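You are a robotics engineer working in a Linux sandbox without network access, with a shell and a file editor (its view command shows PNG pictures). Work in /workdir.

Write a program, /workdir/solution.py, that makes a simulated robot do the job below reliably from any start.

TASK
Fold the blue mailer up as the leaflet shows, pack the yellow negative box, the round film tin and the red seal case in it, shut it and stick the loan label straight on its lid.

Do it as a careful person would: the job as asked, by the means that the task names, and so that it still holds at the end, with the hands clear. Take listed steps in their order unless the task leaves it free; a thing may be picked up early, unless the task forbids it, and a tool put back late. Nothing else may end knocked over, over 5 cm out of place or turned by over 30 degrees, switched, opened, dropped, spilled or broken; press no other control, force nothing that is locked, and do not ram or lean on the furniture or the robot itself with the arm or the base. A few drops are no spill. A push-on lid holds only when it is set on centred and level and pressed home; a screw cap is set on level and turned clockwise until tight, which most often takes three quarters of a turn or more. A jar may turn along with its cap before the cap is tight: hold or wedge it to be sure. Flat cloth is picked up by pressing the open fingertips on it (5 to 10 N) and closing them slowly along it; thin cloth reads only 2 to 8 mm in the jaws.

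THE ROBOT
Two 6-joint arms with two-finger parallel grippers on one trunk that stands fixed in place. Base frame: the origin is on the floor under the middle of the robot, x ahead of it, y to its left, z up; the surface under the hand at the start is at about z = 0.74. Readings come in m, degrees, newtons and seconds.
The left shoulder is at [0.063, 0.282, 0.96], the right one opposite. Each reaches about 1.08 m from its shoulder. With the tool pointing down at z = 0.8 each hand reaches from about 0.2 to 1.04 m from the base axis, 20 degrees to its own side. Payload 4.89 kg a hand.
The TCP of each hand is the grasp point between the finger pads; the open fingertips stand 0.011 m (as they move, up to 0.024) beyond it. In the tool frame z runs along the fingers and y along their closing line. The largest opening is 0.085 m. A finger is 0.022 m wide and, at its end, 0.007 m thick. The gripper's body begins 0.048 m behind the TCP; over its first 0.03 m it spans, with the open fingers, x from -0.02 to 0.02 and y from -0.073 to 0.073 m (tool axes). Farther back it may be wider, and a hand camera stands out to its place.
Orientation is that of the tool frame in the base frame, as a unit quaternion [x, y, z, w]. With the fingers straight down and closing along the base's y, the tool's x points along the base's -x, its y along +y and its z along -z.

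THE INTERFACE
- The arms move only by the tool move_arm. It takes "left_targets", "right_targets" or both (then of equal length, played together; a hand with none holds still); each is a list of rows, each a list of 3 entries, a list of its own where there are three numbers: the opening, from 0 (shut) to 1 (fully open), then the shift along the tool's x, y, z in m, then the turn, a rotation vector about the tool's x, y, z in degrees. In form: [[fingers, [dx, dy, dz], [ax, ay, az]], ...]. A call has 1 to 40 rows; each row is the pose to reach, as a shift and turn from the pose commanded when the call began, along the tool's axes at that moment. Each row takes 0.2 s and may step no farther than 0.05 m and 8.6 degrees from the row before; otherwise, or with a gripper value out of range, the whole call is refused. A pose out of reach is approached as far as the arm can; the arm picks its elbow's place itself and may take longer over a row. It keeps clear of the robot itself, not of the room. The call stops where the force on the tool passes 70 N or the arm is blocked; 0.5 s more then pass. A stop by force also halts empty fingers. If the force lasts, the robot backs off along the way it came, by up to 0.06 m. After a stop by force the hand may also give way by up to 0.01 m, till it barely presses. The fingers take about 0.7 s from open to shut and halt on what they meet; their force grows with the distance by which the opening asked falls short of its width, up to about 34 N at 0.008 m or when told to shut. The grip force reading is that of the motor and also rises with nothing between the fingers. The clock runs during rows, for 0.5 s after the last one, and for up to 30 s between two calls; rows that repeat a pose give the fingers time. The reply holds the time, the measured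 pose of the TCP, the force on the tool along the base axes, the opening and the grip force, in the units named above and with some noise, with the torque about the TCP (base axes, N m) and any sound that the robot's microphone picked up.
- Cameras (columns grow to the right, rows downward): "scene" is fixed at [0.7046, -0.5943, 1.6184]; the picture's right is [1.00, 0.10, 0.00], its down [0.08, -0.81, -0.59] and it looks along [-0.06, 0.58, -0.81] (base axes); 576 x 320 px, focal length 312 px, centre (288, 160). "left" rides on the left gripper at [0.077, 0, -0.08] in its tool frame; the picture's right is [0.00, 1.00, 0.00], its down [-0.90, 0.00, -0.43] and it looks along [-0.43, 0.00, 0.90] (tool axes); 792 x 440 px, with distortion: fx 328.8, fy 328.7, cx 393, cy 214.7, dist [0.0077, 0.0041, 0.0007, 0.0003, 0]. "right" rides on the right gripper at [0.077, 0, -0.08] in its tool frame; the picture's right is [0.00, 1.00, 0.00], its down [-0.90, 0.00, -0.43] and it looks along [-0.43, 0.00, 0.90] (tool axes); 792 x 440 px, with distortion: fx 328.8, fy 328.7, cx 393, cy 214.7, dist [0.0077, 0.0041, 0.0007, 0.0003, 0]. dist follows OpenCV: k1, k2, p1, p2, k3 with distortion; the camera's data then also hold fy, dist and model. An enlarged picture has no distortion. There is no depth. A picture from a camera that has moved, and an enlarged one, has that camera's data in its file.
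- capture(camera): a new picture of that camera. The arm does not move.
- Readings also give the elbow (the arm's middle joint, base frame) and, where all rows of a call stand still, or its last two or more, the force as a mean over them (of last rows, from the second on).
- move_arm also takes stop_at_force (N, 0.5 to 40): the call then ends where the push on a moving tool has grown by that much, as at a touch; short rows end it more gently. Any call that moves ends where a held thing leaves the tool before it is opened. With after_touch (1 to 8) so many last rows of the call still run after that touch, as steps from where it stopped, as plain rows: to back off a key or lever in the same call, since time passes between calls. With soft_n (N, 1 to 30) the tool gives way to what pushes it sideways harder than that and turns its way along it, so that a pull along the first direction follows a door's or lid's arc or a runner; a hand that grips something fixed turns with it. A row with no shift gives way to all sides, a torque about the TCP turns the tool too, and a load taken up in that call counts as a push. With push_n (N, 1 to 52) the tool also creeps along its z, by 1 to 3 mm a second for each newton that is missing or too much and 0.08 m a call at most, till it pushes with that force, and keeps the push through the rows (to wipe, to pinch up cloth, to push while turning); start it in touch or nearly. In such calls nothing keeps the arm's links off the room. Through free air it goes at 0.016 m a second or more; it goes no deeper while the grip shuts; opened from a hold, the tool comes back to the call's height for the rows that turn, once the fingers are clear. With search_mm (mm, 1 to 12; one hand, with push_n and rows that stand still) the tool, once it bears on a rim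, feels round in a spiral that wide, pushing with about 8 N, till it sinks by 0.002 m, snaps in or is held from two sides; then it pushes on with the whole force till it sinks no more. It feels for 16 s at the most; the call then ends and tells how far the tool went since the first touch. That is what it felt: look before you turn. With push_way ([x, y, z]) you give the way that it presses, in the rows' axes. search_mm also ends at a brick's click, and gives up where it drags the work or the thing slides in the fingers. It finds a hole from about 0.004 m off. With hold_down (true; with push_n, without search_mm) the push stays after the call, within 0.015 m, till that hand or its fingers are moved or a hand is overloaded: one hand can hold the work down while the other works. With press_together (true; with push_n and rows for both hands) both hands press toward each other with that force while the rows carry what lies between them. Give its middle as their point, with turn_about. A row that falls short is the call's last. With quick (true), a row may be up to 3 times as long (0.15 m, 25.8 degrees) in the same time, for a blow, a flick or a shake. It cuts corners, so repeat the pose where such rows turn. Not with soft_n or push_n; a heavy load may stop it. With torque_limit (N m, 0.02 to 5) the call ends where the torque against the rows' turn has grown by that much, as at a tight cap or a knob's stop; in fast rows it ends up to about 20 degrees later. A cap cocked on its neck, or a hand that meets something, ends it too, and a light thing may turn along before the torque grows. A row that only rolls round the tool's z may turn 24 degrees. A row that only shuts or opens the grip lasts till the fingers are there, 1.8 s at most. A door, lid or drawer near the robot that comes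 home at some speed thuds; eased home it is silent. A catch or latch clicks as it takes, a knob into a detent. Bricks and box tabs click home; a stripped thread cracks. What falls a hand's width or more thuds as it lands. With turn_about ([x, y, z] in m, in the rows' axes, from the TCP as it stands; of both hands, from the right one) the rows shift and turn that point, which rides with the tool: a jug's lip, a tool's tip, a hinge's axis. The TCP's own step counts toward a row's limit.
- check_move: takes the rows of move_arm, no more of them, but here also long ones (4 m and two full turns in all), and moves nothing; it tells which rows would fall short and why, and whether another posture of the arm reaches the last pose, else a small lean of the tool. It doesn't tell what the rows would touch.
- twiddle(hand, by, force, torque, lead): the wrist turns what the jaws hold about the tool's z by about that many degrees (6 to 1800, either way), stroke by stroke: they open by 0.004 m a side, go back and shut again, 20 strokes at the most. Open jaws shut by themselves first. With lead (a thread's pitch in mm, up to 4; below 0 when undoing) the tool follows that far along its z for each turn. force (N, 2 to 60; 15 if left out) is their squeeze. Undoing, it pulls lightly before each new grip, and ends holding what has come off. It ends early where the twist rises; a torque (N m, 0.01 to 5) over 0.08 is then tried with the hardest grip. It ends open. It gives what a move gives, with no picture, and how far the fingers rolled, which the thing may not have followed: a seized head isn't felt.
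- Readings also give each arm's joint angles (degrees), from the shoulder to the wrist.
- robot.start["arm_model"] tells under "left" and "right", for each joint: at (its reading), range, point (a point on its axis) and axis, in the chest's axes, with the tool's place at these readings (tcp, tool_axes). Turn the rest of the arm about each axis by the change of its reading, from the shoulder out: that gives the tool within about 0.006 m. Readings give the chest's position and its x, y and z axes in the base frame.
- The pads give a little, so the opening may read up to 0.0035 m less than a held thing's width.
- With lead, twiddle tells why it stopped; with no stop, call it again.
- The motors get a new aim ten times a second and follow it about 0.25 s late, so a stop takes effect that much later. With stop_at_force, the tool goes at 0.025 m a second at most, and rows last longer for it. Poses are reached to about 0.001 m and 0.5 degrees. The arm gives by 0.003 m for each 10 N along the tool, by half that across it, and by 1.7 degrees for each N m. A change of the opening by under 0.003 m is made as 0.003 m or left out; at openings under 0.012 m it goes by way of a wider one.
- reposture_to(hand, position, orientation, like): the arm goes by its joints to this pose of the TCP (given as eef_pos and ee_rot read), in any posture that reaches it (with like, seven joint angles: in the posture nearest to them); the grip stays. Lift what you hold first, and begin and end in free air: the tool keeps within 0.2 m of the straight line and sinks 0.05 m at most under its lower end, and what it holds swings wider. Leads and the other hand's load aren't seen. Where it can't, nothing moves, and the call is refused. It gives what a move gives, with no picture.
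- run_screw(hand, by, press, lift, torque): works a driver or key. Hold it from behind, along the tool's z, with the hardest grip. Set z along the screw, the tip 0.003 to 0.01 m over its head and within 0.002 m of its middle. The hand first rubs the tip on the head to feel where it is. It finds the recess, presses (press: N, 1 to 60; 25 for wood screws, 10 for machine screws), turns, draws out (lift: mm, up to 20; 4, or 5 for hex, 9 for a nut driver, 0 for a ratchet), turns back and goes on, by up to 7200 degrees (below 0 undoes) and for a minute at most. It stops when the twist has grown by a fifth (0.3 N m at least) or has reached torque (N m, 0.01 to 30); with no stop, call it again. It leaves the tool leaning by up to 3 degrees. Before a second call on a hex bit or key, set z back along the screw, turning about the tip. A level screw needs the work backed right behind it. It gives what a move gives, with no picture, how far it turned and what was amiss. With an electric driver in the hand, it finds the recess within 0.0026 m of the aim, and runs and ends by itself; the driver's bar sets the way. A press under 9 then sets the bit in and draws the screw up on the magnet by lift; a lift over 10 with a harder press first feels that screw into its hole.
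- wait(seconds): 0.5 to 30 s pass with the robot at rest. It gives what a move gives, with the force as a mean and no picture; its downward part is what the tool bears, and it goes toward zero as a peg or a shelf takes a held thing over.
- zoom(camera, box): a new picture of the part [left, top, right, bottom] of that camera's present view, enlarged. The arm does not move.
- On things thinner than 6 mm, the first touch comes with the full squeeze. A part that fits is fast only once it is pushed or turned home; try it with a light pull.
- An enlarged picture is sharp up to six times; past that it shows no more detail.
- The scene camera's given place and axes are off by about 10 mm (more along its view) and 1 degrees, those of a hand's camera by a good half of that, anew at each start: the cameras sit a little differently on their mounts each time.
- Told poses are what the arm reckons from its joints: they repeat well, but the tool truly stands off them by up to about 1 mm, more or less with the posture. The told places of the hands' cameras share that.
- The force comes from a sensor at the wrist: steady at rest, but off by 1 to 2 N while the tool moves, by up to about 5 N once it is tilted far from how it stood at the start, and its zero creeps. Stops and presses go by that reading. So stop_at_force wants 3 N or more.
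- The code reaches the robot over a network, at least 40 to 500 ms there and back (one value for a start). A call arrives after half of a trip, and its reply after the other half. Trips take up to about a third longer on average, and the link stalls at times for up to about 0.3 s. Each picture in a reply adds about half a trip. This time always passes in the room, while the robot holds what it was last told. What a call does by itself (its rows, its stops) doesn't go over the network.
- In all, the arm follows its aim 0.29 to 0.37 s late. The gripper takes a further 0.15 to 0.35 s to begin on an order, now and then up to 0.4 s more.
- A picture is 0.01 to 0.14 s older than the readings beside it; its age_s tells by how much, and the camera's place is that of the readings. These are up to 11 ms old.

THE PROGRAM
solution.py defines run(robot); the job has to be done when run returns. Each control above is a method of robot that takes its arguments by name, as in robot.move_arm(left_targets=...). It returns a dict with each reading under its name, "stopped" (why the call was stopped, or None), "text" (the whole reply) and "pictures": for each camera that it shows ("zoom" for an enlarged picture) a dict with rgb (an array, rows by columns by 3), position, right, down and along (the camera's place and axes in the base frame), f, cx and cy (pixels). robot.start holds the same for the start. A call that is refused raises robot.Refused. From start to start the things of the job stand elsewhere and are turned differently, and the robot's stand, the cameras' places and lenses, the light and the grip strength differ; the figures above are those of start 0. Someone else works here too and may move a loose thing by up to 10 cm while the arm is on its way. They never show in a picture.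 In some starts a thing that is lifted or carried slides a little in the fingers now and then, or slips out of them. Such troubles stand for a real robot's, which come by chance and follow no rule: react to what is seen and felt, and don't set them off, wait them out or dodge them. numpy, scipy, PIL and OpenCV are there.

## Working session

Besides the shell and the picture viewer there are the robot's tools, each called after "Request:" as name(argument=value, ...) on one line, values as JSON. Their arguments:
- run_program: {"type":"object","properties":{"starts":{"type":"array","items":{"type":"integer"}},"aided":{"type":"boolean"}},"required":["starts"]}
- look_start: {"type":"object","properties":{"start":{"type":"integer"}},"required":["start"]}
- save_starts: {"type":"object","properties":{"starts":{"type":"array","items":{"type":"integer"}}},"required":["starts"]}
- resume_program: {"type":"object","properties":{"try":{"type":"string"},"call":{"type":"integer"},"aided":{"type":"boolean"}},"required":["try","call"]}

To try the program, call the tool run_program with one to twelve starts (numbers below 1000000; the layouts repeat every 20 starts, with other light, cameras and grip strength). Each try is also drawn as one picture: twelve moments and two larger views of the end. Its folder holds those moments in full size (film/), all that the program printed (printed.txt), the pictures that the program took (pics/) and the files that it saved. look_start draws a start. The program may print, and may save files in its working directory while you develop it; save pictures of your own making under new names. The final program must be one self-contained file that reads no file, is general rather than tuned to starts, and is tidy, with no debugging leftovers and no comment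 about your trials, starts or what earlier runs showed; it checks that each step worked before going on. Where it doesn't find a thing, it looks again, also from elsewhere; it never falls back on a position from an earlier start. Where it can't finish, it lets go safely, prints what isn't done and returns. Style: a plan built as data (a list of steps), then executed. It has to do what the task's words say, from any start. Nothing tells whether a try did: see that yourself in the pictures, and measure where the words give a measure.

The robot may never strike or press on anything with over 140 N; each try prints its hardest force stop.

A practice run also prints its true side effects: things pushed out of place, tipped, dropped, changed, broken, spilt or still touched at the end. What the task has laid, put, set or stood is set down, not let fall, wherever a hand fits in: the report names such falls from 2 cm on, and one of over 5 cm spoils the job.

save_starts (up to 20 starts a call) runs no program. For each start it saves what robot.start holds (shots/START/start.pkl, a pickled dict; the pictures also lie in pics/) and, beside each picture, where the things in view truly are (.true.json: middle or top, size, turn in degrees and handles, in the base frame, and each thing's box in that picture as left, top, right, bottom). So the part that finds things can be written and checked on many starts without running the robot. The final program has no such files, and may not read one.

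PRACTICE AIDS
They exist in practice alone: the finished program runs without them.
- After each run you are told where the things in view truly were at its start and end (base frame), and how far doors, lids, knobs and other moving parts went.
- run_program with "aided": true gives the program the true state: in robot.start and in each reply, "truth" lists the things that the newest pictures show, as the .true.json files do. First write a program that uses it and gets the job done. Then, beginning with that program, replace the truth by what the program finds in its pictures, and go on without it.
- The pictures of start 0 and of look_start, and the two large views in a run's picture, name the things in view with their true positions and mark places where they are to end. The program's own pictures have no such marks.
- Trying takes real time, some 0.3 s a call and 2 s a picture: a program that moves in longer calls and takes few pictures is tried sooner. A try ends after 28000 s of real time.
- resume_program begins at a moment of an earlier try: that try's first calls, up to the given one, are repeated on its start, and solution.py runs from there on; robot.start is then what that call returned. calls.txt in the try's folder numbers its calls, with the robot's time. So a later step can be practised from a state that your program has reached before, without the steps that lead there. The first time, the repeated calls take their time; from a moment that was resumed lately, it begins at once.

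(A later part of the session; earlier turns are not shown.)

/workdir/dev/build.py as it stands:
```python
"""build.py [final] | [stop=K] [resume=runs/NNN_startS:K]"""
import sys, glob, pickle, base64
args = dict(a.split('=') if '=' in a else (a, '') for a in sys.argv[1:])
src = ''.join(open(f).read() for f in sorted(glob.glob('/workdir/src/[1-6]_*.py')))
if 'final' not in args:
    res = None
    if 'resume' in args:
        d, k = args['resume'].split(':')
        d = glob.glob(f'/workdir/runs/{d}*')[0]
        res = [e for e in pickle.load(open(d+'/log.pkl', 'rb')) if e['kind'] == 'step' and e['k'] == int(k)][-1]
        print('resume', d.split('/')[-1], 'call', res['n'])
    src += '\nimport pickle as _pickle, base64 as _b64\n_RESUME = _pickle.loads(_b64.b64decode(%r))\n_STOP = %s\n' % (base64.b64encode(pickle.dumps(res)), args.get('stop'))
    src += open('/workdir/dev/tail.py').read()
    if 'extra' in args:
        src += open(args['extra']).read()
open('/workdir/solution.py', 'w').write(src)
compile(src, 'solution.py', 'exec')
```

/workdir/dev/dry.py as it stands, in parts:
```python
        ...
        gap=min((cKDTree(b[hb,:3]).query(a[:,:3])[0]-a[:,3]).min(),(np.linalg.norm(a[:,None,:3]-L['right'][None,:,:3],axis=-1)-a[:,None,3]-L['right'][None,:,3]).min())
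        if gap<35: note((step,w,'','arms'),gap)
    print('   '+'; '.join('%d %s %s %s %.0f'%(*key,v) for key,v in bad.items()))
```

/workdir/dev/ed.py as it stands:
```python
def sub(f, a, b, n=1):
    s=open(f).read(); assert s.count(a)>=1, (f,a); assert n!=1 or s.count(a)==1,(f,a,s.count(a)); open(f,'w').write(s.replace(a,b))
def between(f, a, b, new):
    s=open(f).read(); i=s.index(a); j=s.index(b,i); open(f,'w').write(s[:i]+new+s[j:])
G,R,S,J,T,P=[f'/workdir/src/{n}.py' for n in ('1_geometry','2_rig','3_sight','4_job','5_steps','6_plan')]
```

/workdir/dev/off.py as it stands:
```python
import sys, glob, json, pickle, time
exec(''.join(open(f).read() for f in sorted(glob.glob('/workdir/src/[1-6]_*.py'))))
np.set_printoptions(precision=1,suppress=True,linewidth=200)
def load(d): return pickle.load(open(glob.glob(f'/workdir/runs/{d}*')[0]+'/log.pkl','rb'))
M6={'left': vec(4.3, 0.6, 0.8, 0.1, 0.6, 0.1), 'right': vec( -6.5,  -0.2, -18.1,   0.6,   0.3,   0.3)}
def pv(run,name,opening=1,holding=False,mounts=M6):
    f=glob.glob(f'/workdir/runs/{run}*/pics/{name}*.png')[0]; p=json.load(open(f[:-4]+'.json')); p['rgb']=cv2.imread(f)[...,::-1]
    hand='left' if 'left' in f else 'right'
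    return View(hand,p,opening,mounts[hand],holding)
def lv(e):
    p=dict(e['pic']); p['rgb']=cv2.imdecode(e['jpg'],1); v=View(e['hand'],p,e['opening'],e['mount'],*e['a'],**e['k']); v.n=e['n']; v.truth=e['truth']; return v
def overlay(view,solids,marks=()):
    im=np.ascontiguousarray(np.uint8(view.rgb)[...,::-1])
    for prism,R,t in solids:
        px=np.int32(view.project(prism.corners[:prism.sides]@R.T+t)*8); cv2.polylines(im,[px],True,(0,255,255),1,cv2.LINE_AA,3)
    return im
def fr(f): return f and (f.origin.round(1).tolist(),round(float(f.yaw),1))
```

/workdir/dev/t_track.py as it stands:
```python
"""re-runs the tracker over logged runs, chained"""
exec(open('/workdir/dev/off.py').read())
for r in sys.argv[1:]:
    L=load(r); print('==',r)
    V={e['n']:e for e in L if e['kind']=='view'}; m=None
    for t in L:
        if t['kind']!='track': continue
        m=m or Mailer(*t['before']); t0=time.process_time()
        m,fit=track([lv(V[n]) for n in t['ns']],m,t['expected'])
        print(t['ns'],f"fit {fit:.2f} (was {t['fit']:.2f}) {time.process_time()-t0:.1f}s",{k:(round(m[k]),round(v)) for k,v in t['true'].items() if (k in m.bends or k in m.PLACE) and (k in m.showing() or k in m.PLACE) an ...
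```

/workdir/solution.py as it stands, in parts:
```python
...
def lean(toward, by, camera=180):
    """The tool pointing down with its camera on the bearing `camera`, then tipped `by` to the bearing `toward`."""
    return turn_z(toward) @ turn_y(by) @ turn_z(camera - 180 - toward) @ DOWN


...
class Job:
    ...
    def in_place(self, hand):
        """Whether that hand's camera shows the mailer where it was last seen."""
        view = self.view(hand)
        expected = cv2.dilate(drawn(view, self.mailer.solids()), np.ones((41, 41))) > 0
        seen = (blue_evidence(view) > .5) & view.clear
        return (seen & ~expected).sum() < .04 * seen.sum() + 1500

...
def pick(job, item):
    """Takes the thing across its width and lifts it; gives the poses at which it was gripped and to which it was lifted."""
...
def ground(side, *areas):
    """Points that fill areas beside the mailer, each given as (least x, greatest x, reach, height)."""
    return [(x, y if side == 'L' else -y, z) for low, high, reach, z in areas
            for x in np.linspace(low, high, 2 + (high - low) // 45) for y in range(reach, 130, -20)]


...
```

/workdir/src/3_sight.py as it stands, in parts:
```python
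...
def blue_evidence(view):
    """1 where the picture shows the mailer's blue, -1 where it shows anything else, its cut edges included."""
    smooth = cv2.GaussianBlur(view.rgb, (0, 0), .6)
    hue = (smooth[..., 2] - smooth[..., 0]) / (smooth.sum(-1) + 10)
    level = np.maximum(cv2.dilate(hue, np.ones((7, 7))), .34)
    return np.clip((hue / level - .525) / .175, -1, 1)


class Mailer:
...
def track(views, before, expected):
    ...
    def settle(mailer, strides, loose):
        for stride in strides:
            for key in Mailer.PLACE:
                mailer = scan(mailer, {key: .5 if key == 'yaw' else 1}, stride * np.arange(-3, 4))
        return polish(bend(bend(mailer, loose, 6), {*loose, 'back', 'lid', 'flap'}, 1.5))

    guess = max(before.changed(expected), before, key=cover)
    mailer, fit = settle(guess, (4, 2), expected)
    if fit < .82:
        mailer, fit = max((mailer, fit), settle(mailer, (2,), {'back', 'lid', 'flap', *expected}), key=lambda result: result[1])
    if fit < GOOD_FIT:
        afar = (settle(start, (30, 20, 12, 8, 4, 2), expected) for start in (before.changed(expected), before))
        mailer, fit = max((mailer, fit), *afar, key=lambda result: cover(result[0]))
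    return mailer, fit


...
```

```bash
cd /workdir; cat > /tmp/e.py <<'E'
exec(open('/workdir/dev/ed.py').read())
sub(S,'''    hue = (smooth[..., 2] - smooth[..., 0]) / (smooth.sum(-1) + 10)
    level = np.maximum(cv2.dilate(hue, np.ones((7, 7))), .34)''','''    hue = (smooth[..., 2] - smooth[..., 0]) / (np.minimum(smooth.sum(-1), 260) + 10)
    level = np.maximum(cv2.dilate(hue, np.ones((7, 7))), .27)''')
sub(S,'''        mailer, fit = max((mailer, fit), settle(mailer, (2,), {'back', 'lid', 'flap', *expected}), key=lambda result: result[1])
''','''        others = settle(mailer, (2,), {'back', 'lid', 'flap', *expected}), settle(guess, (4, 2), ())
        mailer, fit = max((mailer, fit), *others, key=lambda result: result[1])
''')
E
python3 /tmp/e.py; (python3 dev/t_track.py 053_start301 053_start302 048_start109 049_start208 > /tmp/t1.txt & python3 dev/t_track.py 053_start315 053_start316 049_start212 049_start217 048_start103 > /tmp/t2.txt; wait); cat /tmp/t1.txt /tmp/t2.txt | awk '/==/ || !/\{\}/ || $4<0.75' | cut -c1-200
```

```text
== 053_start301
[147, 148] fit 0.87 (was 0.77) 3.2s {'Ltop': (9, 0)} [87, 88, 0]
[153, 154] fit 0.85 (was 0.77) 3.2s {'Ltop': (26, 0)} [87, 88, 0]
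[159, 160] fit 0.88 (was 0.79) 3.4s {'Ltop': (27, 0)} [87, 88, 0]
[165, 166] fit 0.84 (was 0.76) 3.3s {'Ltop': (15, 0)} [87, 88, 0]
== 053_start302
[196, 197] fit 0.89 (was 0.89) 2.3s {'Ltop': (90, 80), 'Linner': (90, 99)} [88, 88, 2]
[225, 226] fit 0.90 (was 0.91) 2.4s {'Ltop': (90, 80), 'Linner': (90, 99)} [89, 89, 1]
[238] fit 0.76 (was 0.76) 2.0s {} [89, 89, 1]
[247, 248] fit 0.91 (was 0.91) 0.8s {'Ltop': (90, 80), 'Linner': (90, 99)} [89, 89, 1]
[255, 256] fit 0.90 (was 0.90) 0.8s {'Ltop': (90, 80)} [89, 89, 1]
[268] fit 0.87 (was 0.87) 0.7s {'Ltop': (90, 80), 'Linner': (90, 99)} [89, 89, 1]
[277, 278] fit 0.90 (was 0.90) 0.8s {'Ltop': (90, 80), 'Linner': (90, 99)} [89, 89, 2]
[285, 286] fit 0.90 (was 0.90) 1.0s {'Ltop': (90, 80), 'Linner': (90, 99)} [89, 89, 1]
[298] fit 0.84 (was 0.84) 0.7s {'Ltop': (90, 80), 'Linner': (90, 99)} [89, 89, 1]
[307, 308] fit 0.90 (was 0.90) 1.0s {'Ltop': (90, 80), 'Linner': (90, 99)} [89, 89, 1]
[321, 322] fit 0.88 (was 0.88) 1.5s {'Ltop': (90, 80), 'Linner': (90, 99)} [89, 90, 0]
[335, 336] fit 0.86 (was 0.86) 1.3s {'Ltop': (90, 80), 'Linner': (90, 99)} [89, 91, -1]
[349, 350] fit 0.90 (was 0.91) 1.1s {'Ltop': (90, 80), 'Linner': (90, 99)} [89, 90, 0]
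[363, 364] fit 0.98 (was 0.98) 1.1s {'Ltop': (90, 80), 'Linner': (90, 99)} [89, 92, 94]
[381, 382] fit 0.85 (was 0.84) 0.7s {'Ltop': (90, 80), 'Linner': (90, 99), 'lid': (104, 91), 'flap': (84, 89)} [90, 92, 104]
[403] fit 0.98 (was 0.98) 0.4s {'lid': (104, 91), 'Ltop': (90, 80), 'flap': (84, 89), 'Linner': (90, 99)} [89, 92, 104]
[409] fit 0.98 (was 0.98) 0.5s {'lid': (104, 91), 'Ltop': (90, 80), 'flap': (84, 89), 'Linner': (90, 99)} [89, 92, 104]
[415] fit 0.97 (was 0.97) 0.6s {'lid': (104, 91), 'Ltop': (90, 80), 'flap': (84, 89), 'Linner': (90, 99)} [89, 92, 104]
[421] fit 0.91 (was 0.90) 0.5s {'lid': (104, 91), 'flap': (84, 89), 'Ltop': (90, 80), 'Linner': (90, 99)} [89, 91, 104]
[424] fit 0.90 (was 0.90) 0.5s {'Router': (94, 90), 'lid': (104, 91), 'flap': (84, 89), 'Ltop': (90, 80), 'Linner': (90, 99)} [89, 91, 104]
[447, 448] fit 0.92 (was 0.92) 0.6s {'Ltop': (90, 80), 'Linner': (90, 99), 'lid': (104, 92), 'flap': (84, 88)} [89, 91, 104]
[464, 465] fit 0.96 (was 0.96) 0.7s {'Ltop': (90, 80), 'Linner': (90, 100), 'lid': (104, 92), 'flap': (84, 88)} [90, 91, 104]
== 048_start109
[382, 383] fit 0.91 (was 0.90) 2.2s {'Linner': (90, 86)} [91, 88, -1]
[411, 412] fit 0.86 (was 0.86) 2.5s {'Ltop': (90, 94), 'Linner': (90, 86)} [91, 88, -1]
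[440, 441] fit 0.89 (was 0.88) 2.2s {'Ltop': (90, 94), 'Linner': (90, 86)} [91, 88, 0]
== 049_start208
[191, 192] fit 0.91 (was 0.92) 2.4s {'Ltop': (90, 81), 'Linner': (90, 98)} [88, 89, 2]
[209, 210] fit 0.96 (was 0.96) 1.0s {'Ltop': (90, 81), 'Linner': (90, 98)} [88, 89, 2]
[259, 260] fit 0.91 (was 0.90) 1.8s {'Ltop': (90, 81), 'Rtop': (90, 81), 'Linner': (90, 98), 'Rinner': (90, 98)} [89, 89, 2]
[279, 280] fit 0.92 (was 0.92) 0.7s {'Ltop': (90, 81), 'Rtop': (90, 81), 'Linner': (90, 98), 'Rinner': (90, 98)} [89, 89, 2]
[299, 300] fit 0.93 (was 0.94) 0.7s {'Rtop': (90, 81), 'Ltop': (90, 81), 'Rinner': (90, 98), 'Linner': (90, 98)} [89, 89, 2]
[319, 320] fit 0.93 (was 0.93) 0.7s {'Ltop': (90, 81), 'Rtop': (90, 81), 'Linner': (90, 98), 'Rinner': (90, 98)} [89, 89, 2]
[339, 340] fit 0.93 (was 0.93) 0.7s {'Ltop': (90, 81), 'Rtop': (90, 81), 'Linner': (90, 98), 'Rinner': (90, 98)} [89, 89, 2]
== 053_start315
[160, 161] fit 0.94 (was 0.93) 2.4s {'Ltop': (90, 80), 'Linner': (90, 99)} [88, 88, 1]
[188, 189] fit 0.94 (was 0.95) 2.3s {'Rtop': (90, 85), 'Ltop': (90, 80), 'Rinner': (90, 95), 'Linner': (90, 99), 'y': (-96, -94)} [89, 89, 0]
[201] fit 0.79 (was 0.79) 2.0s {'Rtop': (90, 85), 'Rinner': (90, 95)} [89, 89, 0]
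[210, 211] fit 0.94 (was 0.94) 0.9s {'Ltop': (90, 80), 'Rtop': (90, 85), 'Linner': (90, 99), 'Rinner': (90, 95)} [89, 89, 1]
[218, 219] fit 0.94 (was 0.94) 1.1s {'Rtop': (90, 85), 'Ltop': (90, 80), 'Rinner': (90, 95), 'y': (-101, -99)} [89, 89, 1]
[231] fit 0.89 (was 0.88) 0.7s {'Ltop': (90, 80), 'Linner': (90, 99)} [89, 89, 0]
[240, 241] fit 0.95 (was 0.95) 1.0s {'Ltop': (90, 80), 'Rtop': (90, 85), 'Linner': (90, 99), 'Rinner': (90, 95)} [89, 89, 0]
[248, 249] fit 0.95 (was 0.95) 1.0s {'Ltop': (90, 80), 'Rtop': (90, 85), 'Linner': (90, 99)} [89, 89, 0]
[263, 264] fit 0.94 (was 0.94) 0.9s {'Ltop': (90, 80), 'Rtop': (90, 85), 'Linner': (90, 99)} [89, 89, 0]
[276] fit 0.85 (was 0.85) 0.6s {'Ltop': (90, 80), 'Rtop': (90, 85), 'Linner': (90, 99), 'Rinner': (90, 95)} [89, 89, 0]
[285, 286] fit 0.95 (was 0.95) 1.1s {'Ltop': (90, 80), 'Rtop': (90, 85), 'Linner': (90, 99)} [89, 90, 0]
[298] fit 0.84 (was 0.84) 0.5s {'Ltop': (90, 80), 'Rtop': (90, 85), 'Linner': (90, 99), 'Rinner': (90, 95)} [89, 89, 0]
[307, 308] fit 0.94 (was 0.94) 1.0s {'Ltop': (90, 80), 'Rtop': (90, 85), 'Linner': (90, 99)} [89, 89, 0]
[321, 322] fit 0.90 (was 0.90) 1.5s {'Ltop': (90, 80), 'Rtop': (90, 85), 'Linner': (90, 99), 'Rinner': (90, 95)} [89, 91, -1]
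[335, 336] fit 0.92 (was 0.92) 1.5s {'Ltop': (90, 80), 'Rtop': (90, 85), 'Linner': (90, 99)} [89, 91, -2]
[349, 350] fit 0.92 (was 0.92) 1.4s {'Ltop': (90, 80), 'Rtop': (90, 85), 'Linner': (90, 99)} [89, 90, 0]
[363, 364] fit 0.99 (was 0.99) 1.3s {'Ltop': (90, 80), 'Rtop': (90, 85), 'Linner': (90, 99), 'Rinner': (90, 95)} [89, 92, 94]
[388] fit 1.00 (was 1.00) 0.6s {'Ltop': (90, 80), 'Rtop': (90, 85), 'Linner': (90, 99), 'Rinner': (90, 95)} [89, 92, 94]
[394] fit 1.00 (was 1.00) 0.6s {'Ltop': (90, 80), 'Rtop': (90, 85), 'Linner': (90, 99), 'Rinner': (90, 95)} [89, 92, 94]
[400] fit 1.00 (was 1.00) 0.6s {'Ltop': (90, 80), 'Rtop': (90, 85), 'Linner': (90, 99), 'Rinner': (90, 95)} [89, 92, 94]
[406] fit 0.95 (was 0.95) 0.6s {'Rtop': (90, 85), 'Rinner': (90, 95), 'Ltop': (90, 80), 'Linner': (90, 99)} [89, 92, 94]
[409] fit 0.95 (was 0.95) 0.6s {'Rtop': (90, 85), 'Rinner': (90, 95), 'Ltop': (90, 80), 'Linner': (90, 99)} [89, 92, 94]
[432, 433] fit 0.96 (was 0.94) 0.9s {'Ltop': (90, 80), 'Rtop': (90, 85), 'Linner': (90, 99), 'Rinner': (90, 95)} [89, 91, 94]
[449, 450] fit 0.99 (was 0.99) 0.8s {'Ltop': (90, 80), 'Rtop': (90, 85), 'Linner': (90, 99), 'Rinner': (90, 95)} [90, 91, 94]
== 053_start316
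== 049_start212
[259, 260] fit 0.94 (was 0.94) 2.2s {'Rtop': (90, 86), 'Rinner': (90, 94)} [89, 89, -1]
[278] fit 0.81 (was 0.81) 2.0s {'Rtop': (90, 86), 'Rinner': (90, 94)} [89, 89, -1]
[293, 294] fit 0.93 (was 0.93) 0.8s {'Rtop': (90, 86), 'Rinner': (90, 94)} [89, 89, -1]
[306, 307] fit 0.93 (was 0.93) 0.9s {'Rtop': (90, 86), 'Rinner': (90, 94)} [89, 89, -1]
[325] fit 0.90 (was 0.90) 0.7s {'Rtop': (90, 86)} [89, 89, -1]
[340, 341] fit 0.93 (was 0.93) 1.1s {'Rtop': (90, 86), 'Rinner': (90, 94)} [89, 89, -1]
[353, 354] fit 0.92 (was 0.92) 1.2s {'Rtop': (90, 86), 'Rinner': (90, 94)} [89, 89, -1]
[372] fit 0.84 (was 0.84) 0.5s {'Rtop': (90, 86), 'Rinner': (90, 94)} [89, 89, -1]
[387, 388] fit 0.94 (was 0.94) 0.8s {'Rtop': (90, 86), 'Rinner': (90, 94)} [89, 89, -1]
[403, 404] fit 0.87 (was 0.87) 1.2s {'Rtop': (90, 86), 'Rinner': (90, 94)} [89, 91, -3]
[419, 420] fit 0.92 (was 0.92) 1.1s {'Rtop': (90, 86), 'Rinner': (90, 94)} [89, 92, -3]
[439, 440] fit 0.93 (was 0.93) 1.3s {'Rtop': (90, 86), 'Rinner': (90, 94)} [89, 90, -1]
[462, 463] fit 0.99 (was 0.99) 1.0s {'Rtop': (90, 86), 'Rinner': (90, 94)} [89, 92, 92]
[480, 481] fit 0.83 (was 0.82) 0.8s {'Rtop': (90, 85), 'Rinner': (90, 94), 'lid': (87, 91)} [89, 92, 87]
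[501, 502] fit 0.99 (was 0.99) 0.8s {'Rtop': (90, 85), 'Rinner': (90, 94)} [89, 92, 89]
== 049_start217
[206, 207] fit 0.91 (was 0.91) 2.1s {'Ltop': (90, 81), 'Linner': (90, 99)} [88, 89, 1]
[260, 261] fit 0.90 (was 0.90) 2.1s {'Ltop': (90, 81), 'Rtop': (90, 81), 'Linner': (90, 99)} [89, 89, 1]
[279] fit 0.78 (was 0.78) 2.2s {'Rtop': (90, 81), 'Ltop': (90, 81), 'Linner': (90, 99)} [89, 89, 1]
[294, 295] fit 0.91 (was 0.91) 0.9s {'Ltop': (90, 81), 'Rtop': (90, 81), 'Linner': (90, 99), 'Rinner': (90, 98)} [89, 89, 1]
[307, 308] fit 0.86 (was 0.86) 0.8s {'Rtop': (90, 81), 'Ltop': (90, 81), 'Rinner': (90, 98)} [89, 89, 1]
[326] fit 0.87 (was 0.87) 0.5s {'Ltop': (90, 81), 'Linner': (90, 99), 'Rtop': (90, 81)} [89, 89, 1]
[341, 342] fit 0.89 (was 0.89) 1.0s {'Ltop': (90, 81), 'Rtop': (90, 81), 'Linner': (90, 99), 'Rinner': (90, 98)} [89, 89, 1]
[354, 355] fit 0.91 (was 0.91) 0.8s {'Ltop': (90, 81), 'Rtop': (90, 81), 'Linner': (90, 99), 'Rinner': (90, 98)} [89, 89, 1]
[373] fit 0.82 (was 0.82) 0.5s {'Ltop': (90, 81), 'Rtop': (90, 81), 'Linner': (90, 99), 'Rinner': (90, 98)} [90, 89, 1]
[388, 389] fit 0.87 (was 0.87) 0.9s {'Ltop': (90, 81), 'Rtop': (90, 81), 'Linner': (90, 99), 'Rinner': (90, 98)} [89, 89, 1]
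[404, 405] fit 0.88 (was 0.88) 1.3s {'Ltop': (90, 81), 'Rtop': (90, 81), 'Linner': (90, 99), 'Rinner': (90, 98)} [89, 90, 0]
[420, 421] fit 0.91 (was 0.91) 1.1s {'Ltop': (90, 81), 'Rtop': (90, 81), 'Linner': (90, 99), 'Rinner': (90, 98)} [90, 91, 0]
[440, 441] fit 0.90 (was 0.90) 1.0s {'Ltop': (90, 81), 'Rtop': (90, 81), 'Linner': (90, 99), 'Rinner': (90, 98)} [90, 90, 1]
[463, 464] fit 0.91 (was 0.91) 1.0s {'Ltop': (90, 81), 'Rtop': (90, 81), 'Linner': (90, 99), 'Rinner': (90, 98), 'lid': (96, 91)} [89, 92, 96]
[483, 484] fit 0.92 (was 0.92) 1.0s {'Rtop': (90, 81), 'Ltop': (90, 81), 'Rinner': (90, 98), 'Linner': (90, 99), 'lid': (96, 91)} [89, 92, 96]
[496, 497] fit 0.92 (was 0.92) 1.0s {'Rtop': (90, 81), 'Ltop': (90, 81), 'Rinner': (90, 98), 'Linner': (90, 99), 'lid': (96, 91)} [89, 92, 96]
[509, 510] fit 0.94 (was 0.93) 0.7s {'Ltop': (90, 81), 'Rtop': (90, 81), 'Linner': (90, 99), 'Rinner': (90, 98), 'lid': (96, 91)} [89, 92, 96]
[522, 523] fit 0.97 (was 0.97) 1.0s {'Ltop': (90, 81), 'Rtop': (90, 81), 'Linner': (90, 99), 'Rinner': (90, 98), 'lid': (96, 91)} [89, 92, 96]
== 048_start103
[185, 186] fit 0.11 (was 0.09) 11.7s {'front': (-66, 87), 'Lfront ear': (93, 88), 'Linner': (-6, 77), 'Louter': (8, 52), 'Ltop': (7, 38), 'Rfront ear': (91, 71), 'x': (524, 445), 'y': (192, 152), 'yaw
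```

```bash
cd /workdir; python3 dev/build.py; python3 -c "import ast;ast.parse(open('solution.py').read())"; sed -i 's/if gap<35: note/if gap<18: note/' dev/dry.py
nohup python3 dev/dry.py 0 2 4 5 6 7 8 9 10 11 12 13 14 15 17 18 > /tmp/dall.txt 2>&1 &
```

```text
(no output)
```

Request:
run_program(starts=[316,321,323,339], aided=true)

```text
start 316: the program ran to its end; ended at 1106 s after 411 calls; force stops 0; side effects: none; picture: runs/054_start316/film.png
truly, at the start (base frame, m): blue mailer middle [0.681, -0.129, 0.741], turned -74.0 degrees; yellow negative box middle [0.82, 0.245, 0.753], turned -90.0 degrees; blue mailer inside top [0.685, -0.128, 0.743], turned -74.0 degrees; round film tin middle [0.739, 0.245, 0.753], turned -90.0 degrees; red seal case middle [0.658, 0.245, 0.753], turned -90.0 degrees; loan label middle [0.72, -0.472, 0.815], turned -103.0 degrees; blue mailer right front ear middle [0.629, -0.281, 0.741], turned to -0.0 degrees (shut 90.0, open 0.0); pine loan tray middle [0.74, 0.245, 0.745], turned -90.0 degrees; blue mailer right wall top middle [0.729, -0.297, 0.741], turned to 0.0 degrees (shut 90.0, open 0.0); blue mailer right inner wall middle [0.738, -0.33, 0.741], turned to 0.0 degrees (shut 90.0, open 0.0); blue mailer right outer wall middle [0.719, -0.264, 0.741], turned to 0.0 degrees (shut 90.0, open 0.0); label feeder middle [0.756, -0.481, 0.777], turned -103.0 degrees; blue mailer front wall middle [0.592, -0.154, 0.741], turned to 0.0 degrees (shut 90.0, open 0.0); blue mailer right back ear middle [0.806, -0.231, 0.741], turned to 0.0 degrees (shut 90.0, open 0.0); blue mailer left inner wall middle [0.624, 0.072, 0.741], turned to 0.0 degrees (shut 90.0, open 0.0); blue mailer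 left wall top middle [0.633, 0.039, 0.741], turned to 0.0 degrees (shut 90.0, open 0.0)
truly, at the end (base frame, m): loan label middle [0.658, -0.121, 0.804], turned -91.0 degrees; blue mailer left wall top middle [0.655, 0.001, 0.805], turned to 79.9 degrees (shut 90.0, open 0.0); blue mailer right wall top middle [0.656, -0.209, 0.805], turned to 82.8 degrees (shut 90.0, open 0.0); blue mailer left lid wing middle [0.656, -0.008, 0.779], turned to 91.5 degrees (shut 90.0, open 0.0); blue mailer right lid wing middle [0.657, -0.201, 0.779], turned to 91.7 degrees (shut 90.0, open 0.0); blue mailer left outer wall middle [0.655, 0.004, 0.773], turned to 89.6 degrees (shut 90.0, open 0.0); blue mailer left inner wall middle [0.655, -0.003, 0.775], turned to 99.3 degrees (shut 90.0, open 0.0); blue mailer right outer wall middle [0.656, -0.213, 0.773], turned to 89.6 degrees (shut 90.0, open 0.0); blue mailer right inner wall middle [0.656, -0.206, 0.774], turned to 96.5 degrees (shut 90.0, open 0.0); blue mailer lid middle [0.656, -0.104, 0.802], turned to 91.5 degrees (shut 90.0, open 0.0); blue mailer front wall middle [0.594, -0.105, 0.773], turned to 89.4 degrees (shut 90.0, open 0.0); blue mailer tuck flap middle [0.597, -0.105, 0.772], turned to 88.1 degrees (shut 90.0, open 0.0); blue mailer back wall middle [0.717, -0.104, 0.773], turned to 90.7 degrees (shut 90.0, open 0.0); label feeder middle [0.756, -0.481, 0.777], turned -102.0 degrees; pine loan tray middle [0.74, 0.245, 0.745], turned -90.0 degrees
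truly, parts that move: blue mailer right front ear turns from 90 (shut) to 0 (open) degrees: -0 at the start, -63.9 to 172 on the way, 89.5 at the end; blue mailer right wall top turns from 90 (shut) to 0 (open) degrees: 0 at the start, -0.6 to 84.1 on the way, 82.8 at the end; blue mailer right inner wall turns from 90 (shut) to 0 (open) degrees: 0 at the start, 0 to 140.8 on the way, 96.5 at the end; blue mailer right outer wall turns from 90 (shut) to 0 (open) degrees: 0 at the start, 0 to 90.5 on the way, 89.6 at the end; blue mailer front wall turns from 90 (shut) to 0 (open) degrees: 0 at the start, 0 to 157.6 on the way, 89.4 at the end; blue mailer right back ear turns from 90 (shut) to 0 (open) degrees: 0 at the start, -59.2 to 169.9 on the way, 89.6 at the end; blue mailer left inner wall turns from 90 (shut) to 0 (open) degrees: 0 at the start, 0 to 140.1 on the way, 99.3 at the end; blue mailer left wall top turns from 90 (shut) to 0 (open) degrees: 0 at the start, -0.7 to 81.2 on the way, 79.9 at the end
All done.

start 321: the program ran to its end; ended at 1114 s after 445 calls; force stops 0; side effects: none; picture: runs/054_start321/film.png
truly, at the start (base frame, m): blue mailer middle [0.696, 0.064, 0.741], turned -53.0 degrees; yellow negative box middle [0.77, 0.395, 0.753], turned -90.0 degrees; blue mailer inside top [0.7, 0.066, 0.743], turned -53.0 degrees; round film tin middle [0.689, 0.395, 0.753], turned -90.0 degrees; red seal case middle [0.608, 0.395, 0.753], turned -90.0 degrees; loan label middle [0.739, -0.297, 0.815], turned -84.0 degrees; blue mailer left inner wall middle [0.572, 0.232, 0.741], turned to 0.0 degrees (shut 90.0, open 0.0); blue mailer front wall middle [0.622, 0.008, 0.741], turned to 0.0 degrees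 (shut 90.0, open 0.0); blue mailer right front ear middle [0.702, -0.097, 0.741], turned to -0.0 degrees (shut 90.0, open 0.0); pine loan tray middle [0.69, 0.395, 0.745], turned -90.0 degrees; blue mailer left wall top middle [0.592, 0.204, 0.741], turned to 0.0 degrees (shut 90.0, open 0.0); blue mailer left outer wall middle [0.613, 0.176, 0.741], turned to 0.0 degrees (shut 90.0, open 0.0); blue mailer left front ear middle [0.544, 0.115, 0.741], turned to -0.0 degrees (shut 90.0, open 0.0); blue mailer left back ear middle [0.691, 0.225, 0.741], turned to 0.0 degrees (shut 90.0, open 0.0); blue mailer right outer wall middle [0.78, -0.049, 0.741], turned to 0.0 degrees (shut 90.0, open 0.0); label feeder middle [0.775, -0.293, 0.777], turned -84.0 degrees
truly, at the end (base frame, m): loan label middle [0.631, 0.015, 0.804], turned -90.0 degrees; blue mailer left wall top middle [0.63, 0.136, 0.805], turned to 82.7 degrees (shut 90.0, open 0.0); blue mailer right wall top middle [0.63, -0.075, 0.805], turned to 80.4 degrees (shut 90.0, open 0.0); blue mailer left lid wing middle [0.631, 0.127, 0.779], turned to 90.6 degrees (shut 90.0, open 0.0); blue mailer right lid wing middle [0.631, -0.066, 0.779], turned to 90.5 degrees (shut 90.0, open 0.0); blue mailer left outer wall middle [0.63, 0.139, 0.773], turned to 89.6 degrees (shut 90.0, open 0.0); blue mailer left inner wall middle [0.63, 0.132, 0.774], turned to 96.6 degrees (shut 90.0, open 0.0); blue mailer right outer wall middle [0.63, -0.078, 0.773], turned to 89.6 degrees (shut 90.0, open 0.0); blue mailer right inner wall middle [0.63, -0.071, 0.775], turned to 98.8 degrees (shut 90.0, open 0.0); blue mailer lid middle [0.631, 0.03, 0.802], turned to 91.5 degrees (shut 90.0, open 0.0); blue mailer front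 wall middle [0.568, 0.03, 0.773], turned to 89.4 degrees (shut 90.0, open 0.0); blue mailer tuck flap middle [0.571, 0.03, 0.772], turned to 88.1 degrees (shut 90.0, open 0.0); blue mailer back wall middle [0.691, 0.03, 0.773], turned to 90.7 degrees (shut 90.0, open 0.0); label feeder middle [0.775, -0.294, 0.777], turned -85.0 degrees; pine loan tray middle [0.69, 0.395, 0.745], turned -90.0 degrees
truly, parts that move: blue mailer left inner wall turns from 90 (shut) to 0 (open) degrees: 0 at the start, 0 to 139 on the way, 96.6 at the end; blue mailer front wall turns from 90 (shut) to 0 (open) degrees: 0 at the start, 0 to 156.6 on the way, 89.4 at the end; blue mailer right front ear turns from 90 (shut) to 0 (open) degrees: -0 at the start, -62.7 to 172 on the way, 89.5 at the end; blue mailer left wall top turns from 90 (shut) to 0 (open) degrees: 0 at the start, -0.7 to 83.9 on the way, 82.7 at the end; blue mailer left outer wall turns from 90 (shut) to 0 (open) degrees: 0 at the start, 0 to 90.4 on the way, 89.6 at the end; blue mailer left front ear turns from 90 (shut) to 0 (open) degrees: -0 at the start, -64.2 to 172 on the way, 89.5 at the end; blue mailer left back ear turns from 90 (shut) to 0 (open) degrees: 0 at the start, -60.9 to 168.8 on the way, 89.6 at the end; blue mailer right outer wall turns from 90 (shut) to 0 (open) degrees: 0 at the start, 0 to 90.5 on the way, 89.6 at the end
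Hitch in "pack the yellow negative box": the yellow negative box does not reach the floor
All done.

start 323: the program ran to its end; ended at 1064 s after 451 calls; force stops 0; side effects: none; picture: runs/054_start323/film.png
truly, at the start (base frame, m): blue mailer middle [0.468, 0.038, 0.741], turned -101.0 degrees; yellow negative box middle [0.62, 0.395, 0.753], turned -90.0 degrees; blue mailer inside top [0.472, 0.038, 0.743], turned -101.0 degrees; round film tin middle [0.539, 0.395, 0.753], turned -90.0 degrees; red seal case middle [0.458, 0.395, 0.753], turned -90.0 degrees; loan label middle [0.574, -0.287, 0.815], turned -91.0 degrees; pine loan tray middle [0.54, 0.395, 0.745], turned -90.0 degrees; small yellow t-shirt middle [0.799, 0.553, 0.783], its own corners (two of the hem, then the upper outer ends) [[0.736, 0.565, 0.747], [0.815, 0.577, 0.747], [0.822, 0.485, 0.766], [0.743, 0.61, 0.746]], the middle of its top edge [0.89, 0.499, 0.746], 15% lying open; blue mailer right back ear middle [0.534, -0.109, 0.741], turned to 0.0 degrees (shut 90.0, open 0.0); small linen hamper middle [0.795, 0.552, 0.785], turned -90.0 degrees; blue mailer right lid wing middle [0.628, -0.115, 0.741], turned to 0.0 degrees (shut 90.0, open 0.0); blue mailer right outer wall middle [0.442, -0.099, 0.741], turned to 0.0 degrees (shut 90.0, open 0.0); blue mailer back wall middle [0.56, 0.021, 0.741], turned to 0.0 degrees (shut 90.0, open 0.0); blue mailer right wall top middle [0.436, -0.133, 0.741], turned to 0.0 degrees (shut 90.0, open 0.0); label feeder middle [0.611, -0.288, 0.777], turned -91.0 degrees; blue mailer lid middle [0.65, 0.004, 0.741], turned to 0.0 degrees (shut 90.0, open 0.0)
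truly, at the end (base frame, m): loan label middle [0.586, 0.084, 0.804], turned -90.0 degrees; blue mailer left wall top middle [0.585, 0.207, 0.805], turned to 84.9 degrees (shut 90.0, open 0.0); blue mailer right wall top middle [0.584, -0.003, 0.805], turned to 79.4 degrees (shut 90.0, open 0.0); blue mailer left lid wing middle [0.586, 0.199, 0.779], turned to 90.1 degrees (shut 90.0, open 0.0); blue mailer right lid wing middle [0.585, 0.005, 0.779], turned to 90.2 degrees (shut 90.0, open 0.0); blue mailer left outer wall middle [0.585, 0.211, 0.773], turned to 89.6 degrees (shut 90.0, open 0.0); blue mailer right outer wall middle [0.584, -0.006, 0.773], turned to 89.7 degrees (shut 90.0, open 0.0); blue mailer left inner wall middle [0.585, 0.204, 0.774], turned to 94.4 degrees (shut 90.0, open 0.0); blue mailer right inner wall middle [0.584, 0.001, 0.775], turned to 99.8 degrees (shut 90.0, open 0.0); blue mailer lid middle [0.585, 0.102, 0.802], turned to 91.5 degrees (shut 90.0, open 0.0); pine loan tray middle [0.54, 0.395, 0.745], turned -90.0 degrees; blue mailer front wall middle [0.523, 0.103, 0.773], turned to 89.4 degrees (shut 90.0, open 0.0); blue mailer tuck flap middle [0.526, 0.103, 0.772], turned to 88.1 degrees (shut 90.0, open 0.0); blue mailer back wall middle [0.646, 0.102, 0.773], turned to 90.7 degrees (shut 90.0, open 0.0); label feeder middle [0.611, -0.288, 0.777], turned -91.0 degrees
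truly, parts that move: blue mailer right back ear turns from 90 (shut) to 0 (open) degrees: 0 at the start, -36.1 to 169 on the way, 89.6 at the end; blue mailer right lid wing turns from 90 (shut) to 0 (open) degrees: 0 at the start, 0 to 172 on the way, 90.2 at the end; blue mailer right outer wall turns from 90 (shut) to 0 (open) degrees: 0 at the start, 0 to 90.5 on the way, 89.7 at the end; blue mailer back wall turns from 90 (shut) to 0 (open) degrees: 0 at the start, 0 to 156.8 on the way, 90.7 at the end; blue mailer right wall top turns from 90 (shut) to 0 (open) degrees: 0 at the start, -0.7 to 80.7 on the way, 79.4 at the end; blue mailer lid turns from 90 (shut) to 0 (open) degrees: 0 at the start, -44.1 to 91.5 on the way, 91.5 at the end; blue mailer left back ear turns from 90 (shut) to 0 (open) degrees: 0 at the start, -64.8 to 168.5 on the way, 89.6 at the end; blue mailer left lid wing turns from 90 (shut) to 0 (open) degrees: 0 at the start, 0 to 172 on the way, 90.1 at the end
Hitch in "fold the back wall up": the edge has slipped off the finger
All done.

start 339: the program ran to its end; ended at 1012 s after 422 calls; force stops 0; side effects: none; picture: runs/054_start339/film.png
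truly, at the start (base frame, m): blue mailer middle [0.661, 0.099, 0.741], turned -98.0 degrees; yellow negative box middle [0.659, 0.569, 0.753], turned 7.0 degrees; blue mailer inside top [0.665, 0.099, 0.743], turned -98.0 degrees; round film tin middle [0.669, 0.489, 0.753], turned 7.0 degrees; red seal case middle [0.679, 0.408, 0.753], turned 7.0 degrees; loan label middle [0.674, -0.244, 0.815], turned -74.0 degrees; blue mailer right front ear middle [0.552, -0.019, 0.741], turned to -0.0 degrees (shut 90.0, open 0.0); blue mailer right outer wall middle [0.641, -0.039, 0.741], turned to 0.0 degrees (shut 90.0, open 0.0); blue mailer right wall top middle [0.637, -0.074, 0.741], turned to 0.0 degrees (shut 90.0, open 0.0); blue mailer right inner wall middle [0.632, -0.108, 0.741], turned to 0.0 degrees (shut 90.0, open 0.0); blue mailer front wall middle [0.569, 0.112, 0.741], turned to 0.0 degrees (shut 90.0, open 0.0); blue mailer right back ear middle [0.733, -0.045, 0.741], turned to 0.0 degrees (shut 90.0, open 0.0); blue mailer back wall middle [0.753, 0.086, 0.741], turned to 0.0 degrees (shut 90.0, open 0.0); label feeder middle [0.71, -0.233, 0.777], turned -74.0 degrees; blue mailer right lid wing middle [0.828, -0.046, 0.741], turned to 0.0 degrees (shut 90.0, open 0.0); blue mailer left front ear middle [0.588, 0.243, 0.741], turned to -0.0 degrees (shut 90.0, open 0.0)
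truly, at the end (base frame, m): blue mailer middle [0.648, 0.144, 0.741], turned -90.0 degrees; yellow negative box middle [0.653, 0.079, 0.751], turned 6.0 degrees; blue mailer inside top [0.652, 0.144, 0.743], turned -90.0 degrees; round film tin middle [0.681, 0.208, 0.751], turned 3.0 degrees; red seal case middle [0.639, 0.148, 0.751], turned 0.0 degrees; loan label middle [0.674, -0.244, 0.815], turned -74.0 degrees; blue mailer tuck flap middle [0.684, 0.144, 0.937], turned to 62.6 degrees (shut 90.0, open 0.0); blue mailer right lid wing middle [0.686, 0.047, 0.865], turned to 90.5 degrees (shut 90.0, open 0.0); blue mailer left lid wing middle [0.687, 0.241, 0.865], turned to 90.1 degrees (shut 90.0, open 0.0); blue mailer right wall top middle [0.648, 0.039, 0.805], turned to 82.1 degrees (shut 90.0, open 0.0); blue mailer left wall top middle [0.649, 0.25, 0.805], turned to 85.4 degrees (shut 90.0, open 0.0); blue mailer lid middle [0.71, 0.144, 0.864], turned to 1.0 degrees (shut 90.0, open 0.0); blue mailer right outer wall middle [0.648, 0.036, 0.773], turned to 89.6 degrees (shut 90.0, open 0.0); blue mailer right inner wall middle [0.648, 0.043, 0.774], turned to 97.2 degrees (shut 90.0, open 0.0); blue mailer left outer wall middle [0.649, 0.253, 0.773], turned to 89.6 degrees (shut 90.0, open 0.0); blue mailer right front ear middle [0.614, 0.039, 0.772], turned to 89.5 degrees (shut 90.0, open 0.0)
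truly, parts that move: blue mailer right front ear turns from 90 (shut) to 0 (open) degrees: -0 at the start, -65.6 to 172 on the way, 89.5 at the end; blue mailer right outer wall turns from 90 (shut) to 0 (open) degrees: 0 at the start, 0 to 90.5 on the way, 89.6 at the end; blue mailer right wall top turns from 90 (shut) to 0 (open) degrees: 0 at the start, -0.7 to 83.3 on the way, 82.1 at the end; blue mailer right inner wall turns from 90 (shut) to 0 (open) degrees: 0 at the start, 0 to 140.6 on the way, 97.2 at the end; blue mailer front wall turns from 90 (shut) to 0 (open) degrees: 0 at the start, 0 to 157.5 on the way, 89.5 at the end; blue mailer right back ear turns from 90 (shut) to 0 (open) degrees: 0 at the start, -33.2 to 167.9 on the way, 89.5 at the end; blue mailer back wall turns from 90 (shut) to 0 (open) degrees: 0 at the start, 0 to 155.7 on the way, 89.4 at the end; blue mailer right lid wing turns from 90 (shut) to 0 (open) degrees: 0 at the start, 0 to 172 on the way, 90.5 at the end
Hitch in "fold the front wall up": the mailer has been moved
Hitch in "pack the round film tin": the round film tin is not gripped right
Hitch in "pack the round film tin": stopped in row 6 (left hand): the held thing left the tool; the commanded pose is now the measured one
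Hitch in "shut the lid": right hand out of reach, approached as far as the arm can: row 11 (row 11: joint 3 at its end (1 is at the shoulder); short by 0.022 m and 0.0 degrees)
Hitch in "shut the lid": right hand out of reach, approached as far as the arm can: row 11 (row 11: joint 3 at its end (1 is at the shoulder); short by 0.021 m and 0.0 degrees)
Hitch in "shut the lid": right hand out of reach, approached as far as the arm can: row 11 (row 11: joint 3 at its end (1 is at the shoulder); short by 0.022 m and 0.0 degrees)
Hitch in "shut the lid": right hand out of reach, approached as far as the arm can: row 11 (row 11: joint 3 at its end (1 is at the shoulder); short by 0.022 m and 0.0 degrees)
Not done: shut the lid; lay the label on the lid; press the label on
```

```bash
cd /workdir; for d in runs/054*; do echo == $d; grep -v '^  track' $d/log.txt | cut -c1-150 | grep -v "heard: click"; done; cat /tmp/dall.txt; sed -n '/^\[2\]/,/^\[3\]/p;/^\[10\]/,/^\[11\]/p' runs/054_start339/log.txt | cut -c1-200
```

```text
== runs/054_start316
[0] call 0 t=0 find the mailer, the tray and the label
[1] call 17 t=28 fold the back wall up
[2] call 56 t=149 fold the front wall up
[3] call 78 t=221 fold the right ears in
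[4] call 95 t=281 fold the left ears in
[5] call 112 t=343 stand the front and back walls upright
[6] call 131 t=403 roll the left wall in
[7] call 158 t=479 roll the right wall in
    call 192  [] {'right': [-2, -5, 41]} [9.2]
[8] call 199 t=583 pack the yellow negative box
[9] call 222 t=635 slide the yellow negative box to its end
[10] call 230 t=657 pack the round film tin
[11] call 253 t=707 slide the round film tin to its end
[12] call 261 t=728 pack the red seal case
[13] call 284 t=778 fold the right wing in
[14] call 298 t=818 fold the left wing in
[15] call 312 t=857 fold the flap in
[16] call 326 t=900 shut the lid
[17] call 340 t=939 lay the label on the lid
[18] call 394 t=1025 press the label on
  >> (call 411) All done.
end call 411 t=1104 cpu=57
== runs/054_start321
[0] call 0 t=0 find the mailer, the tray and the label
[1] call 17 t=24 fold the back wall up
[2] call 56 t=140 fold the front wall up
[3] call 78 t=208 fold the right ears in
[4] call 95 t=266 fold the left ears in
[5] call 112 t=325 stand the front and back walls upright
[6] call 131 t=381 roll the left wall in
[7] call 169 t=470 roll the right wall in
[8] call 196 t=540 pack the yellow negative box
  >> (call 218) Hitch in "pack the yellow negative box": the yellow negative box does not reach the floor
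[9] call 245 t=647 slide the yellow negative box to its end
[10] call 253 t=667 pack the round film tin
[11] call 276 t=711 slide the round film tin to its end
[12] call 284 t=731 pack the red seal case
[13] call 307 t=776 fold the right wing in
[14] call 321 t=812 fold the left wing in
[15] call 335 t=849 fold the flap in
[16] call 363 t=934 shut the lid
[17] call 377 t=970 lay the label on the lid
[18] call 428 t=1038 press the label on
  >> (call 445) All done.
end call 445 t=1113 cpu=70
== runs/054_start323
[0] call 0 t=0 find the mailer, the tray and the label
[1] call 17 t=26 fold the back wall up
  >> (call 38) Hitch in "fold the back wall up": the edge has slipped off the finger
[2] call 82 t=193 fold the front wall up
[3] call 104 t=259 fold the right ears in
[4] call 121 t=313 fold the left ears in
[5] call 138 t=369 stand the front and back walls upright
[6] call 157 t=424 roll the left wall in
[7] call 186 t=495 roll the right wall in
[8] call 226 t=587 pack the yellow negative box
[9] call 249 t=633 slide the yellow negative box to its end
[10] call 257 t=652 pack the round film tin
[11] call 280 t=695 slide the round film tin to its end
[12] call 288 t=714 pack the red seal case
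[13] call 311 t=756 fold the right wing in
[14] call 325 t=791 fold the left wing in
[15] call 339 t=826 fold the flap in
[16] call 353 t=863 shut the lid
[17] call 367 t=895 lay the label on the lid
[18] call 434 t=990 press the label on
  >> (call 451) All done.
end call 451 t=1063 cpu=63
== runs/054_start339
[0] call 0 t=0 find the mailer, the tray and the label
[1] call 17 t=24 fold the back wall up
[2] call 56 t=137 fold the front wall up
  >> (call 58) Hitch in "fold the front wall up": the mailer has been moved
[3] call 83 t=220 fold the right ears in
[4] call 100 t=275 fold the left ears in
[5] call 117 t=334 stand the front and back walls upright
[6] call 136 t=392 roll the left wall in
    call 168  [] {'left': [-1, 2, 38]} [9.6]
[7] call 175 t=482 roll the right wall in
    call 207  [] {'right': [-3, -4, 35]} [9.2]
[8] call 214 t=571 pack the yellow negative box
[9] call 237 t=617 slide the yellow negative box to its end
[10] call 253 t=656 pack the round film tin
  >> (call 263) Hitch in "pack the round film tin": the round film tin is not gripped right
    call 278 stopped in row 6 (left hand): the held thing left the tool; the commanded pose is now the measured one [] {'left': [1, 0, 0]} [46.8]
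  >> (call 278) Hitch in "pack the round film tin": stopped in row 6 (left hand): the held thing left the tool; the commanded pose is now the measured
[11] call 305 t=750 slide the round film tin to its end
[12] call 313 t=769 pack the red seal case
[13] call 336 t=811 fold the right wing in
[14] call 350 t=847 fold the left wing in
[15] call 364 t=884 fold the flap in
[16] call 378 t=924 shut the lid
    call 384 right hand out of reach, approached as far as the arm can: row 11 (row 11: joint 3 at its end (1 is at the shoulder); short by 0.022 m an
  >> (call 384) Hitch in "shut the lid": right hand out of reach, approached as far as the arm can: row 11 (row 11: joint 3 at its end (1 is at the sh
    call 385 right hand out of reach, approached as far as the arm can: row 1 (row 1: joint 3 at its end (1 is at the shoulder); short by 0.007 m and 
    call 395 right hand out of reach, approached as far as the arm can: row 11 (row 11: joint 3 at its end (1 is at the shoulder); short by 0.021 m an
  >> (call 395) Hitch in "shut the lid": right hand out of reach, approached as far as the arm can: row 11 (row 11: joint 3 at its end (1 is at the sh
    call 396 right hand out of reach, approached as far as the arm can: row 1 (row 1: joint 3 at its end (1 is at the shoulder); short by 0.007 m and 
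    call 406 right hand out of reach, approached as far as the arm can: row 11 (row 11: joint 3 at its end (1 is at the shoulder); short by 0.022 m an
  >> (call 406) Hitch in "shut the lid": right hand out of reach, approached as far as the arm can: row 11 (row 11: joint 3 at its end (1 is at the sh
    call 407 right hand out of reach, approached as far as the arm can: row 1 (row 1: joint 3 at its end (1 is at the shoulder); short by 0.007 m and 
    call 417 right hand out of reach, approached as far as the arm can: row 11 (row 11: joint 3 at its end (1 is at the shoulder); short by 0.022 m an
  >> (call 417) Hitch in "shut the lid": right hand out of reach, approached as far as the arm can: row 11 (row 11: joint 3 at its end (1 is at the sh
    call 418 right hand out of reach, approached as far as the arm can: row 1 (row 1: joint 3 at its end (1 is at the shoulder); short by 0.007 m and 
  >> (call 422) Not done: shut the lid; lay the label on the lid; press the label on
end call 422 t=1012 cpu=67
0 time 928 1:[601. -15.   0.] 6:[545. -45.   0.] 17:[591. -45.   0.]
   
2 time 944 1:[ 529. -100.    0.] 3:[521. -80.   8.]!0=2 6:[ 513. -115.    0.] 17:[ 591. -110.    0.]
   3 fold_ears:1077 r feeder -4
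4 time 929 1:[585.  10.   0.] 6:[537. -15.   0.] 17:[591. -15.   0.]
   
5 time 901 1:[633.  50.   0.]
   
6 time 876 1:[654. -52.  -4.]
   1 pry:964 r spare 6; 1 pry:965 r spare 9; 1 pry:966 r spare 9; 1 pry:969 r spare 9; 1 pry:969 r joint3 5; 1 pry:971 r spare 6; 1 pry:971 r reach -13; 1 pry:971 r joint3 0; 1 raise_lid:997 r spare 7; 1 fold_back:1022 r spare 7; 1 fold_back:1022 r reach -10; 1 fold_back:1022 r joint3 0
7 time 912 1:[585. -80.   0.] 7:[577. -55.   0.]
   
8 time 928 1:[569.  10.   0.] 6:[529. -15.   0.] 17:[591. -15.   0.]
   17 peel:1400 r jump -26
9 time 908 1:[569. -50.   4.] 7:[577.  10.   0.]
   17 peel:1400 r jump -34; 17 peel:1400 r joint3 2; 17 peel:1401 r joint3 2
10 time 907 1:[623.   6.  -6.] 3:[633.  60.   8.] 6:[609.  40.   0.]
   
11 time 945 1:[521.  20. -12.] 3:[553.  80.  -8.] 6:[553.  60.  -8.] 17:[591.  60.   0.]
   17 peel:1400 r jump -26
12 time 931 1:[505.   5.  12.] 6:[529. -15.  -8.] 17:[591. -15.   0.]
   17 peel:1400 r jump -38; 17 peel:1400 r joint3 -1; 17 peel:1401 r joint3 -1
13 time 895 1:[617. -25.   0.]
   
14 time 914 1:[ 545. -110.    0.] 7:[577. -75.   0.]
   17 peel:1400 r joint3 0; 17 peel:1400 r jump -28; 17 peel:1401 r joint3 0
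15 time 895 1:[566. -48. -12.] 6:[665. -85.   0.]
   17 peel:1400 r joint3 -9; 17 peel:1400 r jump -62; 17 peel:1401 r joint3 -8; 17 peel:1401 r joint4 -15; 17 peel:1404 r joint3 3; 17 peel:1405 r joint3 3; 17 peel:1406 r joint3 2; 17 line_up:1427 r joint3 2; 17 line_up:1430 r joint3 4
17 time 893 1:[647.   0.  11.] 7:[625.  10.   0.]
   
18 time 899 1:[524. 107.  13.] 17:[591. 105.   0.]
   
[2] call 56 t=137 fold the front wall up
  >> (call 58) Hitch in "fold the front wall up": the mailer has been moved
  track [61, 62] fit 0.86 2.0s x=650 y=107 yaw=4
  track [82, 83] fit 0.97 1.6s x=651 y=107 yaw=5 front=94 Lfront ear=-37 Rfront ear=-36
[3] call 83 t=220 fold the right ears in
[10] call 253 t=656 pack the round film tin
  >> (call 263) Hitch in "pack the round film tin": the round film tin is not gripped right
  track [266, 267] fit 0.92 1.0s x=642 y=144 yaw=1 Ltop=90(86!) Rtop=90(82!) Rinner=90(97!)
    call 278 stopped in row 6 (left hand): the held thing left the tool; the commanded pose is now the measured one [] {'left': [1, 0, 0]} [46.8]
  >> (call 278) Hitch in "pack the round film tin": stopped in row 6 (left hand): the held thing left the tool; the commanded pose is now the measured one
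  track [281, 282] fit 0.92 1.0s x=642 y=144 yaw=1 Ltop=90(86!) Rtop=90(82!) Rinner=90(97!)
  track [295] fit 0.89 0.7s x=642 y=144(142!) yaw=2 Ltop=90(86!)
  track [304, 305] fit 0.95 0.9s x=645 y=145 yaw=-1 Ltop=90(86!) Rtop=90(82!) Rinner=90(97!)
[11] call 305 t=750 slide the round film tin to its end
```

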